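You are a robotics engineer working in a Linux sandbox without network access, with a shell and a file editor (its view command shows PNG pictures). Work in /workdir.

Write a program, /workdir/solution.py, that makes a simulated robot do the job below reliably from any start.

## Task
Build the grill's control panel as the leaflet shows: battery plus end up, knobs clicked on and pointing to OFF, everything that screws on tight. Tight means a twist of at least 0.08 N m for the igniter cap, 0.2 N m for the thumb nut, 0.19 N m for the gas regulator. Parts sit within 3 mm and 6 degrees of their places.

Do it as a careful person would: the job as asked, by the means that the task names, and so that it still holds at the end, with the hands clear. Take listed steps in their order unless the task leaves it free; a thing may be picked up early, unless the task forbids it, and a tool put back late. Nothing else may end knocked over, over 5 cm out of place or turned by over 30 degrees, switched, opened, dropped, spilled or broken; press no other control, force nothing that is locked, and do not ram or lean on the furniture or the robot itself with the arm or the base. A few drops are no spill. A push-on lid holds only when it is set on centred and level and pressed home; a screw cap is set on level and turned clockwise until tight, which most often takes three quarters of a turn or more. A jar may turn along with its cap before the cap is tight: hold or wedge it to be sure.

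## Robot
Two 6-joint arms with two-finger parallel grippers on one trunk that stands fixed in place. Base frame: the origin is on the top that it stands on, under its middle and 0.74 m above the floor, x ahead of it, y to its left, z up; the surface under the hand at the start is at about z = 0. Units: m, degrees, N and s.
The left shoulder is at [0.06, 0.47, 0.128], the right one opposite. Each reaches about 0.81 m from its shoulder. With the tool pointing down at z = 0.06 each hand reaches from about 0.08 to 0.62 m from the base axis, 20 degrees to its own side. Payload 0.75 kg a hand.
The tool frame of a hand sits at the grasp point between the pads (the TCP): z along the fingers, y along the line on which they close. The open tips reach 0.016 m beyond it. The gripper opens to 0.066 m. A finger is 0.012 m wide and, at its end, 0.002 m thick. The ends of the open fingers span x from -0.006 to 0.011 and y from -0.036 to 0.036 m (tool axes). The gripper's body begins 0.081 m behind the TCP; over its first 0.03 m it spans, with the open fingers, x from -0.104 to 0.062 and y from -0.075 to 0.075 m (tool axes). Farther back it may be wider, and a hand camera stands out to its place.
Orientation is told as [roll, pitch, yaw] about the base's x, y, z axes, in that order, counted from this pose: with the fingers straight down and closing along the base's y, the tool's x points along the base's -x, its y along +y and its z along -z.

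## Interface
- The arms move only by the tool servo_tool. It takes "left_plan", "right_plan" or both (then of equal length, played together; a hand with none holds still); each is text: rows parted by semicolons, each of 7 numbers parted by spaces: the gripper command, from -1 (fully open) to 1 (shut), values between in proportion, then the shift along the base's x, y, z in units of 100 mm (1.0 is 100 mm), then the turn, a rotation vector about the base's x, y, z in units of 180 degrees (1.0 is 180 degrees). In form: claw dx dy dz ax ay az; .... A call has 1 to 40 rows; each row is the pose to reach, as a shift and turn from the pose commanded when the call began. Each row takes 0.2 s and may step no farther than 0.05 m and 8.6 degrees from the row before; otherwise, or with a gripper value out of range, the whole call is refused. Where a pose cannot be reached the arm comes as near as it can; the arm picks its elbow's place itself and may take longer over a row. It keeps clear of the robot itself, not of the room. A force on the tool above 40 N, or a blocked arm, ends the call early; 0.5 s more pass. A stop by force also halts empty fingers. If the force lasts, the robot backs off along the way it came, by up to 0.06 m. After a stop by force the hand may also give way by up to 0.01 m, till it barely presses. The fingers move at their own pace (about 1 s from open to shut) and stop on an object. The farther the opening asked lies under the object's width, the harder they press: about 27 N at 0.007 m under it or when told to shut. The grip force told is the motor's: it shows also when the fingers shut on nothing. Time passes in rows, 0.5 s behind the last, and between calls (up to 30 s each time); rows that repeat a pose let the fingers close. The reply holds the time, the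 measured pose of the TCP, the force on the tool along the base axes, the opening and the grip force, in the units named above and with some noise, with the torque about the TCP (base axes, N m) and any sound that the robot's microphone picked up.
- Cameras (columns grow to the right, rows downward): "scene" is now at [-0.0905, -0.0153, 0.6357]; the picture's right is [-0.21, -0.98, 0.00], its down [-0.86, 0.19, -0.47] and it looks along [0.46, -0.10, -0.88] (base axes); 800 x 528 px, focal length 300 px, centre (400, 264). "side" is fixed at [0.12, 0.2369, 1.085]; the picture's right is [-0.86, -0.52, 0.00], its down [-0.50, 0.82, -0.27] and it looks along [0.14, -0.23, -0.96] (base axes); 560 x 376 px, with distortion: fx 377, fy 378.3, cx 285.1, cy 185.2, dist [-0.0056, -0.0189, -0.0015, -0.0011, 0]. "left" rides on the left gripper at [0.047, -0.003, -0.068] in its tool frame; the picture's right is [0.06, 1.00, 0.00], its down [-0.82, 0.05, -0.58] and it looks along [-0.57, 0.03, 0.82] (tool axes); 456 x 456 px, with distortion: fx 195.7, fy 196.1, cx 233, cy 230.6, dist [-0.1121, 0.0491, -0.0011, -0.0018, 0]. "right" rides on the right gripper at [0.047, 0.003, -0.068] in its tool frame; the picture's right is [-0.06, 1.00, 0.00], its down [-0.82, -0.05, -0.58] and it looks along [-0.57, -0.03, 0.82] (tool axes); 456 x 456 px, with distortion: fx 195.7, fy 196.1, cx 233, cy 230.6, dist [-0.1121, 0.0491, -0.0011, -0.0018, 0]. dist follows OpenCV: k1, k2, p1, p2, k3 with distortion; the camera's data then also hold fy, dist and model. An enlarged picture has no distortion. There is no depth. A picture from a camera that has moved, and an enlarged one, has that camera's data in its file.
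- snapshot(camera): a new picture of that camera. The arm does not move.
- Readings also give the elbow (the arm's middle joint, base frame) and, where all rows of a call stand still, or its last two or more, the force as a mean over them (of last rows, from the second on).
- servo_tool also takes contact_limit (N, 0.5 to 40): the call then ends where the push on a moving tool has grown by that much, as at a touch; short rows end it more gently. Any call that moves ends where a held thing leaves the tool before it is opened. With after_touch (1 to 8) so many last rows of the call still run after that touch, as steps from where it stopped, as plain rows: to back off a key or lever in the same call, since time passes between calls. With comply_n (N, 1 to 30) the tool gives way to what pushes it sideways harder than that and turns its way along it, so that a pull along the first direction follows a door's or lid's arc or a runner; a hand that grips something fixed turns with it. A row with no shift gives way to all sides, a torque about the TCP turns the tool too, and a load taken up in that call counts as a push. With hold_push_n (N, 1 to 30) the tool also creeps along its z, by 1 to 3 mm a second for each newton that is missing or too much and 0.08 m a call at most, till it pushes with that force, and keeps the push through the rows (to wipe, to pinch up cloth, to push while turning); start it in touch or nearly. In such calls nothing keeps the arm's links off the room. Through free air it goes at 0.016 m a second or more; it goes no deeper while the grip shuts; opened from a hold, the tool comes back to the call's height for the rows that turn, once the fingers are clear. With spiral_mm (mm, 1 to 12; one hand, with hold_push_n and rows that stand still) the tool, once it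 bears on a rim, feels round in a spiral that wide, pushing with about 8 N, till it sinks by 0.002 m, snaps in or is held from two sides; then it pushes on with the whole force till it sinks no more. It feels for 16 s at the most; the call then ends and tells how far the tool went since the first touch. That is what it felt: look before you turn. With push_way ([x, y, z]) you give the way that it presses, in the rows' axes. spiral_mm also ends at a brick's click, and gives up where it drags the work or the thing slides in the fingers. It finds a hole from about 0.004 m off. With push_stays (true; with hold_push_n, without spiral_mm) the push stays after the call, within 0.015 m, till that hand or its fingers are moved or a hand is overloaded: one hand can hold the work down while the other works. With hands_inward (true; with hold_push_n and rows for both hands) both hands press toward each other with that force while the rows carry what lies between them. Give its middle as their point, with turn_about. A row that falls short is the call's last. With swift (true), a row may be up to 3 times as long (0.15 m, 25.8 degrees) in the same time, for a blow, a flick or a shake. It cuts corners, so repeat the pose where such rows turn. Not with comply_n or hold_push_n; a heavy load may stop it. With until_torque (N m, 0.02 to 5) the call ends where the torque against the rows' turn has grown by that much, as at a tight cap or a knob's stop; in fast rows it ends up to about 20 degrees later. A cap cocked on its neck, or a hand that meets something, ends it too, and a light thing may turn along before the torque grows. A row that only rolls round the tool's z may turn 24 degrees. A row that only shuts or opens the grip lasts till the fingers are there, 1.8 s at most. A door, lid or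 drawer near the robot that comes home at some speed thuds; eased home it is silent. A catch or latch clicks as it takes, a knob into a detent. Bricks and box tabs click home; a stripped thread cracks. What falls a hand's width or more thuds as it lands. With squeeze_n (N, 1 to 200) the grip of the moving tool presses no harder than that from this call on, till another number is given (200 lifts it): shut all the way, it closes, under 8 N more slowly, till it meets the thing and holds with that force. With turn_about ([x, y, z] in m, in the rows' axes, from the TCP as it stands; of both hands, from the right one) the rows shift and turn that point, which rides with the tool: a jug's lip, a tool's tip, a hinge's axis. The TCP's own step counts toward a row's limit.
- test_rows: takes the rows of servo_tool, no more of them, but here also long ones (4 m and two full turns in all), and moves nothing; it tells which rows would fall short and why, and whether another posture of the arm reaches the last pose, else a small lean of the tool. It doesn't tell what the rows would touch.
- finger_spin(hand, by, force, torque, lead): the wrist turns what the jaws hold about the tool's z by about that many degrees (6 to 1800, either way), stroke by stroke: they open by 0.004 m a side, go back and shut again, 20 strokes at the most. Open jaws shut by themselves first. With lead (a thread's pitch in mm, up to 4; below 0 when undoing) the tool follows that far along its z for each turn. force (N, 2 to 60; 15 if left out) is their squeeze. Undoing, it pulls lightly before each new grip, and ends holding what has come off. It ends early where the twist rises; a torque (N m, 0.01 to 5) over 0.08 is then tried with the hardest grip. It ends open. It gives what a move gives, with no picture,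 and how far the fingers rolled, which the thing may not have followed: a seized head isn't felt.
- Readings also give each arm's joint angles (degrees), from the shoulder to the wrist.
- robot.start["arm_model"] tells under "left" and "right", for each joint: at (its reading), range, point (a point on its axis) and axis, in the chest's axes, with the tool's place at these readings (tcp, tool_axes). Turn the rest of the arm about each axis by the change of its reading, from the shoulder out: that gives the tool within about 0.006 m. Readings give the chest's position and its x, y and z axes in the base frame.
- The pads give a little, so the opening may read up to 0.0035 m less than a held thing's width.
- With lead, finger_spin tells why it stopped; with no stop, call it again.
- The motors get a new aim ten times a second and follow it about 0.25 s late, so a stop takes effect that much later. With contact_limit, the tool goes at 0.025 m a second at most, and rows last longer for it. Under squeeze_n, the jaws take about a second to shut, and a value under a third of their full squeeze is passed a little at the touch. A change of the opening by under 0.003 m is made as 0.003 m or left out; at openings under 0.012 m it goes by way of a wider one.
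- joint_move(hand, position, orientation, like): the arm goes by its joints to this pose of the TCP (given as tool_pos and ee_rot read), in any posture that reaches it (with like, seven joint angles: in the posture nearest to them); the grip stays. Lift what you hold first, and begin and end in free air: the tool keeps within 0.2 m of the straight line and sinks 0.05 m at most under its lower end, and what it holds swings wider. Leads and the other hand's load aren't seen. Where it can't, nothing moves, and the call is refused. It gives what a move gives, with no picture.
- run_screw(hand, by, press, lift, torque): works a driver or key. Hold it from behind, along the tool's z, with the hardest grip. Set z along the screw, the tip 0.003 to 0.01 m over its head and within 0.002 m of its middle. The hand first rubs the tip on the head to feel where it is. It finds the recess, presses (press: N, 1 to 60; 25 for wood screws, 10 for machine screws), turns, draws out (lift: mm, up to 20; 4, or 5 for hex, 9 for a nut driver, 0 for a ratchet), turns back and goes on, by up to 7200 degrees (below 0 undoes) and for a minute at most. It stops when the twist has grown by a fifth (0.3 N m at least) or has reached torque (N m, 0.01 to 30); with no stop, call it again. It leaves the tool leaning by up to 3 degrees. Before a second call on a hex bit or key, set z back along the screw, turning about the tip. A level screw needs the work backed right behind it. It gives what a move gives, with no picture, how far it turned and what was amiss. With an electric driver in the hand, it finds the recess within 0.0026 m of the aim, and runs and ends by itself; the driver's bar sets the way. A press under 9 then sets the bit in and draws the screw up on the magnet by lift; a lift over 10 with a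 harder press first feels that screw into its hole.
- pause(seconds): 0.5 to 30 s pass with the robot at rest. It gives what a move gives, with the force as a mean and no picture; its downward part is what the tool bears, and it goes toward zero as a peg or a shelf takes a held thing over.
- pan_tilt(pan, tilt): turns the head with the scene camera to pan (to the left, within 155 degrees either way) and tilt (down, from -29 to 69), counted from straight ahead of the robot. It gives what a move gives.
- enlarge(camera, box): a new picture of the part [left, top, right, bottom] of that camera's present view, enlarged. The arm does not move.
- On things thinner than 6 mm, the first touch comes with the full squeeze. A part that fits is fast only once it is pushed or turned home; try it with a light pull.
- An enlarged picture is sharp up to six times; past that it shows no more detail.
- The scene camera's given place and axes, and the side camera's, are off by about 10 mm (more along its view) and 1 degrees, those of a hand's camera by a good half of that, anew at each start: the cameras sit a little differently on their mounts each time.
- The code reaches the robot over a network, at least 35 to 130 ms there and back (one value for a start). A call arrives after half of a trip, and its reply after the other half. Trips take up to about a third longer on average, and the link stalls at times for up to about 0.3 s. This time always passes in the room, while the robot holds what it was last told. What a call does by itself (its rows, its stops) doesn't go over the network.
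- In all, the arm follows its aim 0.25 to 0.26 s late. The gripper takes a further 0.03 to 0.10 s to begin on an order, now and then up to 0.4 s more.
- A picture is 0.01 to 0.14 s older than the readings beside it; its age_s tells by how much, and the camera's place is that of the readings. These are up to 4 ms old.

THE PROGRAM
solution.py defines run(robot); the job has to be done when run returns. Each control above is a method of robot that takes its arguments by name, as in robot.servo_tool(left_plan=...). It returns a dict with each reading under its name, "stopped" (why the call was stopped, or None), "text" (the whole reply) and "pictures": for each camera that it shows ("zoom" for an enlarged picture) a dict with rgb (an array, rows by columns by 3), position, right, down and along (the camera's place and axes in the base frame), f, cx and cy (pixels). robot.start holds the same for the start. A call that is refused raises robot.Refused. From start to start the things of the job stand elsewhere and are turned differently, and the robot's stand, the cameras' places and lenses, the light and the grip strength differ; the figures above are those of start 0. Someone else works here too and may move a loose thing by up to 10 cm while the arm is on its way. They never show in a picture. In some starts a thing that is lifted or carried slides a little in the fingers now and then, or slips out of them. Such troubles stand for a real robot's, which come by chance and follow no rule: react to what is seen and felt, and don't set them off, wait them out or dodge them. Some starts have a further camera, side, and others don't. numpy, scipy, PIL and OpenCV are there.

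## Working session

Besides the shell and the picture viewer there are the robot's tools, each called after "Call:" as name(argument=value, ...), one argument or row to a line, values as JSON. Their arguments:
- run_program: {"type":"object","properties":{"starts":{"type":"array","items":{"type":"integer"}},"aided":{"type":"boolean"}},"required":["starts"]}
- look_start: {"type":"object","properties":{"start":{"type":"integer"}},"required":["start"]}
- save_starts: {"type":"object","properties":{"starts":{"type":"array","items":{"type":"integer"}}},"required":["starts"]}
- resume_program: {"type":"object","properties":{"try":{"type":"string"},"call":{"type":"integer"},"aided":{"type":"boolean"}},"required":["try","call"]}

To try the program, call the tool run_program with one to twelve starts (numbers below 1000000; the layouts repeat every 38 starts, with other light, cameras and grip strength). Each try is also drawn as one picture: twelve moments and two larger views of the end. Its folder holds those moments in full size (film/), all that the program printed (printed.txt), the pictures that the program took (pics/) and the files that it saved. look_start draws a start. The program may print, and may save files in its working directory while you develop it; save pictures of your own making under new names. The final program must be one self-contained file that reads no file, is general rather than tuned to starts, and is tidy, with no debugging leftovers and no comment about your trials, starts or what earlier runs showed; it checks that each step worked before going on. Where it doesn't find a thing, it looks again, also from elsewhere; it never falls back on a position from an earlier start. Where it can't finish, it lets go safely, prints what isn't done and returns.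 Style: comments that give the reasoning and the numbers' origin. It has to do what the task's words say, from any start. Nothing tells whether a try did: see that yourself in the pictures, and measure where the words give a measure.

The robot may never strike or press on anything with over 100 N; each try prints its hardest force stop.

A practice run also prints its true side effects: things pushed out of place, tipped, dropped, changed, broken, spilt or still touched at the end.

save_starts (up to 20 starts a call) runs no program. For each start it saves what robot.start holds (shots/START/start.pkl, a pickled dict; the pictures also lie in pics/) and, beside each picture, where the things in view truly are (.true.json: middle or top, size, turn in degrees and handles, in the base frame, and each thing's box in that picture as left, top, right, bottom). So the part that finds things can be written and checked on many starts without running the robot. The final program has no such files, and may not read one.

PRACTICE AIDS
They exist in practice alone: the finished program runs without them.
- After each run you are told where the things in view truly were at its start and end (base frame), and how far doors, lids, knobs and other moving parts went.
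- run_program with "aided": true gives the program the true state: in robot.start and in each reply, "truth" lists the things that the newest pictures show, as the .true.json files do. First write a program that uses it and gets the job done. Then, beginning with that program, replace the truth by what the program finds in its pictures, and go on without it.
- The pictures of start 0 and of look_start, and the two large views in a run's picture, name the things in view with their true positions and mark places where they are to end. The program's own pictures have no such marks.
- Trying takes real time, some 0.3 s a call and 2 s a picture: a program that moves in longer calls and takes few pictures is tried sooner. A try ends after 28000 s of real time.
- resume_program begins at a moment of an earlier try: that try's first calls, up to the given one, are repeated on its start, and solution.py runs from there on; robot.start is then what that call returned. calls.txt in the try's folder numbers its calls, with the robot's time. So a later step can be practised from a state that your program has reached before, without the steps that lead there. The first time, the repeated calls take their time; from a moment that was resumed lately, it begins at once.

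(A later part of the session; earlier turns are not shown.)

```bash
cd /workdir && wc -l src/*.py dev/*.py && cat src/p0_head.py src/p1_shape.py
```

```text
   92 src/p0_head.py
  316 src/p1_shape.py
  136 src/p2_things.py
  234 src/p3_arm.py
    7 dev/allparts.py
    5 dev/build.py
   41 dev/e_cal.py
   38 dev/e_fric.py
   16 dev/e_map.py
   27 dev/geo_cal.py
   26 dev/geo_cal2.py
   39 dev/geo_fing.py
   31 dev/geo_fing2.py
   38 dev/geo_man.py
   22 dev/geo_man2.py
   59 dev/geo_parts.py
   35 dev/geo_roll.py
   16 dev/lay.py
   37 dev/lib0.py
   12 dev/mont.py
   10 dev/plot.py
   18 dev/refit.py
    6 dev/showd.py
   11 dev/t1.py
   10 dev/t10.py
    9 dev/t2.py
   13 dev/t3.py
   17 dev/t4.py
    5 dev/t5.py
   15 dev/t6.py
   17 dev/t7.py
    6 dev/t8.py
    9 dev/t9.py
   64 dev/vt.py
 1437 total
"""Builds the grill's control panel."""
import functools
import itertools

import cv2
import numpy as np
from scipy.optimize import least_squares
from scipy.spatial import ConvexHull
from scipy.spatial.transform import Rotation

# Lengths are in millimetres and angles in degrees throughout; only the calls to the robot convert.
# A pose is a 4 x 4 matrix.

X, Y, Z = np.eye(3)


def unit(v):
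    v = np.asarray(v, float)
    return v / np.maximum(np.linalg.norm(v, axis=-1, keepdims=True), 1e-12)


def pose(at=(0, 0, 0), turn=(0, 0, 0)):
    """The pose at a point, turned by a rotation vector or a rotation matrix."""
    T = np.eye(4)
    turn = np.asarray(turn, float)
    T[:3, :3] = turn if turn.ndim == 2 else cv2.Rodrigues(np.radians(turn))[0]
    T[:3, 3] = at
    return T


def inv(T):
    return pose(-T[:3, :3].T @ T[:3, 3], T[:3, :3].T)


def carry(T, points):
    return np.asarray(points, float) @ T[:3, :3].T + T[:3, 3]


def turn_of(R):
    return Rotation.from_matrix(R[:3, :3]).as_rotvec(degrees=True)


def gap(A, B):
    """Shift and turn, in the outer axes, that take pose A to pose B."""
    return np.r_[B[:3, 3] - A[:3, 3], turn_of(B[:3, :3] @ A[:3, :3].T)]


def moved(T, step):
    """The inverse of gap: pose T after a shift, and a turn about its own origin."""
    return pose(T[:3, 3] + step[:3], pose(turn=step[3:])[:3, :3] @ T[:3, :3])


def shifted(T, shift):
    return pose(T[:3, 3] + shift, T[:3, :3])


def yaw_of(T):
    return np.degrees(np.arctan2(T[1, 0], T[0, 0]))


def angle_between(a, b):
    return np.degrees(np.arccos(np.clip(unit(a) @ unit(b), -1, 1)))


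def swing(a, b):
    """The smallest turn that takes direction a to direction b."""
    return unit(np.cross(a, b)) * angle_between(a, b)


def wrap(angle, period=360.0):
    return (angle + period / 2) % period - period / 2


def length(v):
    return float(np.linalg.norm(v))


def corners(xs, ys, zs):
    return np.array(list(itertools.product(xs, ys, zs)), float)


def euler(order, angles):
    return Rotation.from_euler(order, angles, degrees=True).as_matrix()


def spun(T, angle):
    """Pose T turned about its own z."""
    return T @ pose(turn=Z * angle)


class Setback(Exception):
    """A step did not go as planned; the text tells what was seen or felt."""


# ---------------------------------------------------------------------------------------------
# Shapes: what a thing looks like from any side
# ---------------------------------------------------------------------------------------------

class Shape:
    """A rigid thing made of convex solids and turned profiles, kept as points along its edges
    (to fit it to a picture), points on its faces (for its colours) and planes (for what it hides)."""

    def __init__(self, step=1.5):
        self.step = step
        self.edges = np.zeros((0, 13))      # point, direction, normals of both faces, rounding
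        self.walls = np.zeros((0, 16))      # point on the axis, axes (3 x 3), radius, normal (r, z), side
        self.faces = np.zeros((0, 6))       # point, normal
        self.paint = []                     # colour name of each face point
        self.solids = []                    # planes of each convex solid
        self.corners = np.zeros((0, 3))

    def _along(self, a, b, step=None):
        n = int(length(b - a) / (step or self.step) + 0.731)
        return a + (b - a) * ((np.arange(n) + 0.5) / max(n, 1))[:, None]

    def _edge(self, p, t, n1, n2, rounding=0.0):
        rows = np.empty((len(p), 13))
        rows[:, :3], rows[:, 3:6], rows[:, 6:9], rows[:, 9:12], rows[:, 12] = p, t, n1, n2, rounding
        self.edges = np.vstack([self.edges, rows])

    def _face(self, p, n, paint):
        self.faces = np.vstack([self.faces, np.hstack([p, np.broadcast_to(n, p.shape)])])
        self.paint += [paint] * len(p)

    def block(self, corners):
        """A convex solid that hides what is behind it and shows no edges of its own."""
        planes = ConvexHull(corners).equations
        self.solids.append(planes[np.sort(np.unique(planes.round(3) + 0.0, axis=0, return_index=True)[1])])
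        self.corners = np.vstack([self.corners, corners])
        return self.solids[-1]

    def solid(self, corners, paint, rounding=0.0):
        """The convex hull of the corners, grown by the rounding."""
        corners = np.array(corners, float)
        planes = self.block(corners)
        on = np.abs(corners @ planes[:, :3].T + planes[:, 3]) < 0.02
        for i, j in itertools.combinations(range(len(corners)), 2):
            sides = planes[on[i] & on[j], :3]
            if len(sides) == 2 and sides[0] @ sides[1] < 0.95:
                sides = sides[np.argsort(sides @ (1.0, 2.1, 4.3))]
                self._edge(self._along(corners[i], corners[j]), unit(corners[j] - corners[i]), *sides, rounding)
        for plane, ring in zip(planes, on.T):
            n, rim = plane[:3], corners[ring]
            u = unit(rim[1] - rim[0])
            uv = np.array([u, np.cross(n, u)])
            flat = (rim - rim[0]) @ uv.T
            grid = [self._along(lo[None], hi[None], 2 * self.step)[:, 0] for lo, hi in zip(flat.min(0), flat.max(0))]
            p = rim[0] + np.reshape(list(itertools.product(*grid)), (-1, 2)) @ uv
            self._face(p[(p @ planes[:, :3].T + planes[:, 3]).max(1) < 0.05] + n * rounding, n, paint)
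        planes[:, 3] -= 0.7 * rounding
        return self

    def box(self, xs, ys, zs, paint, rounding=0.0):
        spans = [(min(s) + rounding, max(s) - rounding) for s in (xs, ys, zs)]
        return self.solid(list(itertools.product(*spans)), paint, rounding)

    def turned(self, profile, paint, at=(0, 0, 0), axis=Z, hides=True):
        """A profile of (radius, height) points, listed up the outside, turned about an axis."""
        profile = np.array(profile, float)
        frame = pose(at, swing(Z, axis))
        R = frame[:3, :3]
        way = unit(np.diff(profile, axis=0))
        normals = np.c_[way[:, 1], -way[:, 0]]

        def ring(radius, step):
            a = np.linspace(0, 2 * np.pi, max(8, int(2 * np.pi * radius / step)), endpoint=False)
            return np.c_[np.cos(a), np.sin(a), 0 * a]

        for (r, h), before, after in zip(profile[1:-1], normals[:-1], normals[1:]):
            out = ring(r, self.step)
            self._edge(carry(frame, out * r + Z * h), np.cross(Z, out) @ R.T,
                       *[(out * n[0] + Z * n[1]) @ R.T for n in (before, after)])
        paints = [paint] * len(way) if isinstance(paint, str) else paint
        for a, b, n, name in zip(profile[:-1], profile[1:], normals, paints):
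            for r, h in self._along(a, b, 2 * self.step):
                out = ring(r, 2 * self.step)
                self._face(carry(frame, out * r + Z * h), (out * n[0] + Z * n[1]) @ R.T, name)
            if n[0] > 0.05:
                rows = [np.r_[carry(frame, Z * h), R.T.ravel(), r, n, side]
                        for r, h in self._along(a, b) for side in (-1, 1)]
                self.walls = np.vstack([self.walls] + rows)
                if hides:
                    out = ring(2.0, 1.0)
                    self.block(carry(frame, np.vstack([out * r + Z * h for r, h in (a, b)])))
        return self

    def line(self, points, normal):
        """A drawn outline that shows from the normal's side."""
        points = np.array(points, float)
        for a, b in zip(points[:-1], points[1:]):
            self._edge(self._along(a, b), unit(b - a), normal, normal)
        return self

    def stripe(self, xs, ys, z, paint, edges=True):
        """A stripe on a top face."""
        (x0, x1), (y0, y1) = xs, ys
        inset = (x1 - x0 > y1 - y0) * np.array([0, (y1 - y0) / 2, 0]) + (x1 - x0 <= y1 - y0) * X * (x1 - x0) / 2
        self._face(self._along((x0, y0, z) + inset, (x1, y1, z) - inset), Z, paint)
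        return self.line([(x0, y0, z), (x1, y0, z), (x1, y1, z), (x0, y1, z), (x0, y0, z)], Z) if edges else self

    def add(self, other, T):
        """Takes in another shape that stands at pose T."""
        def placed(rows, vectors):
            rows = rows.copy()
            for k in range(0, 3 * vectors, 3):
                rows[:, k:k + 3] = rows[:, k:k + 3] @ T[:3, :3].T + (T[:3, 3] if k == 0 else 0)
            return rows

        self.edges = np.vstack([self.edges, placed(other.edges, 4)])
        self.walls = np.vstack([self.walls, placed(other.walls, 4)])
        self.faces = np.vstack([self.faces, placed(other.faces, 2)])
        self.corners = np.vstack([self.corners, carry(T, other.corners)])
        self.paint = self.paint + other.paint
        self.solids = self.solids + [planes @ inv(T) for planes in other.solids]
        return self

    def bounds(self, margin=0.0):
        """The corners of the box around it."""
        return corners(*zip(self.corners.min(0) - margin, self.corners.max(0) + margin))

    def distance(self, points):
        """How far each point lies outside, at the least."""
        return np.min([(points @ planes[:, :3].T + planes[:, 3]).max(-1) for planes in self.solids], axis=0)

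    def outline(self, eye):
        """Points and directions of the edges that face an eye, and which of them these are."""
        p, t, n1, n2, rounding = np.split(self.edges, [3, 6, 9, 12], axis=1)
        to_eye = unit(eye - p)
        f1, f2 = (n1 * to_eye).sum(1), (n2 * to_eye).sum(1)
        # A rounded edge shows where its surface turns away from the eye, or else at its middle.
        limb = unit(np.cross(t, to_eye))
        limb *= np.sign((limb * (n1 + n2)).sum(1))[:, None]
        crease = np.minimum(f1, f2) > 0
        p = p + rounding * np.where(crease[:, None], unit(n1 + n2), limb)
        shows = (np.maximum(f1, f2) > 0) & ~(crease & (rounding[:, 0] > 0.9))
        # A turned wall shows where it is seen edge on.
        centre, ex, ey, ez, r, nr, nz, side = np.split(self.walls, [3, 6, 9, 12, 13, 14, 15], axis=1)
        cx, cy, cz = (((eye - centre) * e).sum(1, keepdims=True) for e in (ex, ey, ez))
        cosine = (r - nz * cz / nr) / np.maximum(np.hypot(cx, cy), 1e-6)
        a = np.arctan2(cy, cx) + side * np.arccos(np.clip(cosine, -1, 1))
        out = np.cos(a) * ex + np.sin(a) * ey
        return (np.vstack([p, centre + r * out]), np.vstack([t, nr * ez - nz * out]),
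                np.r_[shows, np.abs(cosine[:, 0]) < 0.98])

    def hides(self, eye, points, margin=-0.25):
        """Which points lie behind one of the solids, these grown by the margin."""
        hidden = np.zeros(len(points), bool)
        rays = (points - eye).T
        for planes in self.solids:
            height = (planes[:, :3] @ eye + planes[:, 3] - margin)[:, None]
            rate = planes[:, :3] @ rays
            cut = -height / np.where(rate == 0, 1e-9, rate)
            enter = np.where(rate < 0, cut, 0).max(0)
            leave = np.where(rate >= 0, cut, 1).min(0)
            hidden |= enter < leave
        return hidden


# ---------------------------------------------------------------------------------------------
# Pictures, and fitting a shape to them
# ---------------------------------------------------------------------------------------------

SHRINK = 3      # searches run on a grid this many pixels wide


class View:
    """An enlarged (hence undistorted) picture with its camera's pose."""

    def __init__(self, picture, camera):
        self.rgb = np.asarray(picture["rgb"])
        self.smooth = cv2.GaussianBlur(self.rgb.astype(np.float32), (0, 0), 0.9)
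        self.camera = camera
        self.f = float(picture["f"])
        self.centre = np.array([picture["cx"], picture["cy"]], float) - 0.5
        self.size = np.array(self.rgb.shape[1::-1])

    def edge_field(self):
        """The direction of the edge at each place of a coarse grid, as a vector at twice its angle."""
        small = cv2.resize(self.smooth, None, fx=1 / SHRINK, fy=1 / SHRINK, interpolation=cv2.INTER_AREA)
        gx, gy = (cv2.Sobel(small, cv2.CV_32F, *d) / 8 for d in ((1, 0), (0, 1)))
        strength = (gx * gx + gy * gy).sum(2) + 40.0
        return np.dstack([(gx * gx - gy * gy).sum(2), 2 * (gx * gy).sum(2)]) / strength[..., None]

    def project(self, points):
        p = carry(inv(self.camera), points)
        return self.centre + self.f * p[..., :2] / np.maximum(p[..., 2:], 1.0)

    def ray(self, pixel):
        return self.camera[:3, :3] @ np.r_[(np.asarray(pixel) - self.centre) / self.f, 1.0]

    def at_height(self, pixel, z):
        ray = self.ray(pixel)
        return self.camera[:3, 3] + ray * (z - self.camera[2, 3]) / ray[2]

    def covers(self, pixels, border=2):
        return ((pixels > border) & (pixels < self.size - 1 - border)).all(-1)

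    def unhidden(self, shape, T, points, others):
        """Which points of a shape at pose T are in the picture and behind nothing."""
        eye = self.camera[:3, 3]
        world = carry(T, points)
        index = np.flatnonzero(self.covers(self.project(world)))
        index = index[~shape.hides(carry(inv(T), eye), points[index])]
        for other, where, margin in others:
            back = inv(where)
            index = index[~other.hides(carry(back, eye), carry(back, world[index]), margin)]
        return index

    def outline(self, shape, T, others=()):
        """The visible edge points of a shape at pose T, and their directions, in its own frame."""
        p, t, shows = shape.outline(carry(inv(T), self.camera[:3, 3]))
        index = np.flatnonzero(shows)
        index = index[self.unhidden(shape, T, p[index], others)]
        return p[index], t[index], index

    def across(self, T, p, t):
        """Pixels of edge points, and the direction across the edge at each."""
        pixels = self.project(carry(T, p))
        along = unit(self.project(carry(T, p + 0.1 * t)) - pixels)
        return pixels, np.c_[-along[:, 1], along[:, 0]]

    def find_edges(self, pixels, normals, reach):
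        """For each pixel, how far along its normal a colour step lies, and how clear it is (0 to 1)."""
        steps = np.arange(-int(reach) - 3, int(reach) + 4, dtype=float)
        line = pixels[:, None] + steps[:, None] * normals[:, None]
        profile = 0
        for aside in (-2, 0, 2):
            grid = (line + aside * normals[:, None, ::-1] * (1, -1)).astype(np.float32)
            profile = profile + cv2.remap(self.smooth, grid, None, cv2.INTER_LINEAR, borderMode=cv2.BORDER_REPLICATE)
        slope = np.linalg.norm(profile[:, 2:] - profile[:, :-2], axis=2) / 6
        before, here, after = slope[:, :-2], slope[:, 1:-1], slope[:, 2:]
        offset = steps[2:-2] + np.clip(0.5 * (before - after) / np.minimum(before - 2 * here + after, -1e-6), -0.5, 0.5)
        # Grain gives slopes of about 1.5 grey levels a pixel; true edges give 5 to 100.
        clear = np.where((here >= before) & (here > after), here ** 2 / (here ** 2 + 30.0), 0) * (here > 2.0)
        best = np.argmax(clear * here ** 0.3 * np.exp(-(offset / reach) ** 2), axis=1)
        rows = np.arange(len(pixels))
        return offset[rows, best], clear[rows, best]


class Fit:
    """A fitted pose; support is the share of the expected edges that were found at it."""

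    def __init__(self, T, support, count, information):
        self.T, self.support, self.count, self.information = T, support, count, information


def fit(shape, T, views, spread, others=(), reaches=(12, 8, 5, 3, 2.5, 2), expected=None):
    """Moves a shape from pose T until its edges lie on those of the pictures (Gauss-Newton).
    spread tells how far each shift and turn, in the outer axes, may lie from the expected pose."""
    expected = T if expected is None else expected
    prior = np.diag(1 / np.square(np.array(spread, float)))
    information, support, count = prior, 0.0, 0
    for reach in reaches:
        rows, misses, weights = [], [], []
        for view, part in zip(views, shape if isinstance(shape, list) else itertools.repeat(shape)):
            p, t, _ = view.outline(part, T, others)
            if len(p) == 0:
                continue
            pixels, normals = view.across(T, p, t)
            offset, clear = view.find_edges(pixels, normals, reach)
            world = carry(T, p)
            q = carry(inv(view.camera), world)
            pull = np.c_[normals, -(normals * q[:, :2]).sum(1) / q[:, 2]] * view.f / q[:, 2:]
            pull = pull @ view.camera[:3, :3].T
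            rows.append(np.c_[pull, np.radians(np.cross(world - T[:3, 3], pull))])
            misses.append(offset)
            weights.append(clear)
        if not rows:
            return Fit(T, 0.0, 0, prior)
        J, miss, clear = np.vstack(rows), np.concatenate(misses), np.concatenate(weights)
        step, drift = np.zeros(6), gap(expected, T)
        for scale in np.geomspace(reach, max(reach / 4, 0.8), 5):
            # Neighbouring points err alike, so each counts as if it were good to about 2 pixels.
            weight = clear / (1 + ((miss - J @ step) / scale) ** 2) ** 2 / 4
            information = J.T @ (J * weight[:, None]) + prior
            step = np.linalg.solve(information, J.T @ (weight * miss) - prior @ drift)
        T = moved(T, step)
        support, count = float(np.mean(np.minimum(2 * clear, 1) * (np.abs(miss - J @ step) < 1.6))), len(miss)
    return Fit(T, support, count, information)


def search(shape, T, view, reach, others=()):
    """Slides a shape's outline over a picture, by up to reach millimetres. Returns how well the
    edge directions agree at the best place (0 to 1), and the pose moved there."""
    p, t, _ = view.outline(shape, T, others)
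    if len(p) < 10:
        return 0.0, T
    pixels, n = view.across(T, p, t)
    middle = carry(T, p.mean(0))
    cells = np.round((pixels + 0.5) / SHRINK - 0.5).astype(int)
    low, high = cells.min(0), cells.max(0) + 1
    pad = int(min(reach * view.f / length(middle - view.camera[:3, 3]), 400) / SHRINK) + 1
    pattern = np.zeros((*(high - low)[::-1], 2), np.float32)
    np.add.at(pattern, tuple((cells - low).T[::-1]), np.c_[n[:, 0] ** 2 - n[:, 1] ** 2, 2 * n[:, 0] * n[:, 1]])
    field = np.pad(view.edge_field, ((pad, pad + 1), (pad, pad + 1), (0, 0)))
    score = cv2.matchTemplate(field[low[1]:high[1] + 2 * pad, low[0]:high[0] + 2 * pad], pattern, cv2.TM_CCORR)
    _, best, _, at = cv2.minMaxLoc(score)
    there = view.at_height(view.project(middle) + (np.array(at) - pad) * SHRINK, middle[2])
    return best / len(p), shifted(T, there - middle)


def locate(shape, guesses, view, reach, spread, others=(), tries=3):
    """The best fit near any of the guessed poses."""
    found = sorted((search(shape, T, view, reach, others) for T in guesses), key=lambda each: -each[0])
    # A far shift changes the perspective, so the search is made once more from where it ended.
    starts = [search(shape, T, view, reach / 4, others)[1] for _, T in found[:tries]]
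    return max((fit(shape, T, [view], spread, others) for T in starts), key=lambda each: each.support)
```

```bash
cd /workdir && cat src/p2_things.py
```

```text
# ---------------------------------------------------------------------------------------------
# The things of the job. Sizes were measured by fitting these shapes to enlarged pictures. Each
# has its origin under its middle; the manifold's x runs to the igniter's end, its y away from the pipe.
# ---------------------------------------------------------------------------------------------

def manifold_shape():
    shape = Shape(2).box((-200, 200), (-33.44, 33.44), (12.71, 20.69), "steel", 1 / 2)
    for side in (-1, 1):
        shape.box((side * 151.25, side * 181.01), (-55, 55), (0, 12.05), "black", 2)
    shape.box((-186.75, -161.02), (-26.57, 13.15), (20.69, 40.31), "black", 2)
    shape.turned([(5.87, 40.31), (5.87, 52.81), (5.01, 53.67), (0, 53.67)], "brass", at=(-173.96, 0.01, 0))
    shape.turned([(5.38, -160), (5.38, 79.44), (0, 79.44)], "black", at=(0, -20.30, 26.22), axis=X)
    for x in (-111.32, 176.12):
        shape.box((x - 9.93, x + 9.93), (0.01 - 17.66, 0.01 + 17.66), (20.69, 55.86), "steel", 2 / 3)
        shape.turned([(2.93, 55.86), (2.93, 69.74), (1.94, 70.73), (0, 70.73)], "steel", at=(x, 0.01, 0))

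    def wall(x, inward, half, span, top, paint):
        section = [(0, 20.69), (3.36, 20.69), (3.36, top), (1.51, top), (0, top - 2.18)]
        shape.solid([(x, 0.01, z) - inward * (half + out) + np.cross(Z, inward) * end
                     for out, z in section for end in span], paint)

    for x, (long, wide, top, paint) in [(x, (12.61, 12.61, 33.75, "black")) for x in (-58.81, 2.44, 63.64)] + [
            (129.31, (16.58, 13.61, 30.96, "steel"))]:
        for inward in (X, -X):
            wall(x, inward, long, (-wide - 3.36, wide + 3.36), top, paint)
        wall(x, Y, wide, (-long, long), top, paint)
        for span in [(-long, -5.55), (5.55, long)] if paint == "black" else [(-long, long)]:
            wall(x, -Y, wide, span, top, paint)
    return shape


def valve_shape():
    shape = Shape(1).box((-11.81, 11.81), (-11.52, 11.52), (0, 25.51), "brass", 3 / 4)
    shape.solid([(7.16 * np.sin(a), 7.16 * np.cos(a), z) for a in np.radians(np.arange(0, 360, 60))
                 for z in (25.51, 29.51)], "brass")
    shape.turned([(3.54, 29.51), (3.54, 60.51), (2.26, 62), (0, 62)], "brass")
    return shape.turned([(4.43, 11.52), (4.43, 20.51), (2.01, 24.51), (0, 24.51)], "brass", at=(0, 0, 8.31), axis=Y)


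def igniter_shape():
    shape = Shape(1).box((-16, 16), (-12.91, 12.91), (0, 8.51), "blue", 3 / 4)
    for side in (-1, 1):
        shape.box((side * 9.11, side * 16), (-12.91, 12.91), (0, 25.51), "blue", 3 / 4)
    return shape.turned([(10.44, 8.51), (10.44, 51.61), (8.75, 51.61), (7.75, 49.61)], "blue")


def panel_shape():
    shape = Shape(2)
    holes = [(-143.71, 4.01), (-91.21, 11.01), (-30.01, 11.01), (31.21, 11.01), (96.91, 11.71), (143.72, 4.01)]
    for x, radius in holes:
        shape.turned([(radius + 1, 14), (radius, 14), (radius, 11.51), (radius + 1, 11.51)], "red", (x, 0.01, 0),
                     hides=False)
    ends = [-162] + [x + side * radius for x, radius in holes for side in (-1, 1)] + [162]
    for span in zip(ends[::2], ends[1::2]):
        shape.block(corners(span, (-13, 13), (11.51, 14)))
    for side in (-1, 1):
        shape.block(corners((-162, 162), (side * 13, side * 29.01), (11.51, 14)))
        shape.block(corners((-162, 162), (side * 26.51, side * 29.01), (0, 14)))
        shape.line([(-162, side * 29.01, 14), (162, side * 29.01, 14)], Z)
        shape.line([(-162, side * 29.01, 0), (162, side * 29.01, 0)], side * Y)
        shape.line([(side * 162, -29.01, 14), (side * 162, 29.01, 14)], Z)
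        shape.stripe((-150, 150), (side * 16, side * 16), 14, "red", edges=False)
    return shape.stripe((-140.01, 140.02), (-25.51, -22.01), 14, "white")


def nut_shape():
    return Shape(1).turned([(0, 0), (7.01, 0), (7.01, 4.31), (12.31, 4.31), (12.31, 14.81), (4.14, 14.81),
                            (3.41, 13.81)], "steel")


def bezel_shape():
    return Shape(1).turned([(0, 0), (10.01, 0), (10.01, 5.81), (21.5, 5.81), (21.5, 14.11), (6.01, 14.11),
                            (5.31, 12.61)], "steel")


def knob_shape():
    shape = Shape(1).turned([(0, 0), (17, 0), (17, 7.41), (0, 7.41)], "black")
    shape.box((-6.81, 6.81), (-16.41, 16.41), (5, 26.01), "black", 1.81)
    return shape.stripe((-1.68, 1.68), (1.91, 15.71), 26.01, "white")


def battery_shape():
    return Shape(1).turned([(0, 0), (6.93, 0), (6.93, 33.51), (6.93, 49.01), (2.21, 49.01), (2.21, 50), (0, 50)],
                           ["steel", "green", "white", "white", "white", "white"])


def cap_shape():
    return Shape(1).turned([(0, 0), (14.31, 0), (14.31, 25.01), (9.01, 25.01), (9.01, 29), (0, 29)],
                           ["black", "black", "black", "red", "red"])


def regulator_shape():
    return Shape(1).turned([(0, 0), (12.01, 0), (12.01, 14.51), (23.01, 21.01), (23.01, 34.01), (12.41, 41.51),
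                            (12.41, 53.51), (9.21, 53.51), (8.61, 51.51)],
                           ["brass", "brass", "steel", "steel", "steel", "brass", "brass", "brass"])


def stand_shape():
    shape = Shape(1).box((-20.01, 20.01), (-20.02, 20.02), (0, 4.01), "wood")
    return shape.turned([(11.01, 4.01), (11.01, 20.01), (8.01, 20.01), (7.51, 18.01)], "wood")


def robot_shape():
    """The head's post and the arms' bases, as wide as test_rows finds them."""
    shape = Shape(8).turned([(52, 0), (52, 25), (26, 25), (26, 600)], "black", at=(-60, 0, 0))
    for y in (-470, 470):
        shape.turned([(104, 0), (104, 20), (78, 20), (78, 105), (50, 105), (50, 170)], "black", at=(60, y, 0))
    return shape


@functools.lru_cache(maxsize=None)
def hand_points(width):
    """Points all over the hand in the tool's frame: fingers, rail, camera, bracket and wrist."""
    rings = [((-2, 8), (0, 2), 16), ((-6, 10), (0, 7), 5), ((-10, 13), (0, 12), -6), ((-15, 16), (3, 17), -20),
             ((-20, 20), (5, 22), -35), ((-25, 24), (6, 27), -50), ((-25, 24), (6, 28), -65)]
    finger = np.vstack([corners((xs[0], np.mean(xs), xs[1]), ys, [z]) for xs, ys, z in rings]) + Y * width / 2
    return np.vstack([finger, finger * (1, -1, 1), corners((-38, 0, 38), np.linspace(-75, 75, 7), (-81, -105)),
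                      corners((45, 70), (-12, 12), (-55, -85)), corners((-104, -70), (-26, 0, 26), (-83, -135)),
                      corners((-35, 35), (-35, 35), (-150, -220))])


@functools.lru_cache(maxsize=None)
def fingers_shape(width):
    """The edges of both fingers that the hand's camera sees, in the tool's frame, and what they hide."""
    shape = Shape(0.6)
    rim = np.array([(13.71, 13.95, -11.82), (8.03, 1.65, 16.23), (8.03, 0.05, 16.23), (-1.70, -0.07, 15.91),
                    (-25.59, 6.62, -49.48)])
    window = np.array([(4.83, 3.55, -17.74), (1.86, 1.82, -1.20), (-15.68, 6.72, -49.56)])
    root = np.array([(24, 6.7, -50), (24, 26, -50), (-24, 26, -50), (-1.7, 1.65, 16)])
    for side in (-1, 1):
        placed = [(points + Y * width / 2) * (1, side, 1) for points in (rim, window, root)]
        shape.line(placed[0], unit(X - Z)).line(placed[1], unit(X - Z))
        shape.block(np.vstack(placed))
    return shape
```

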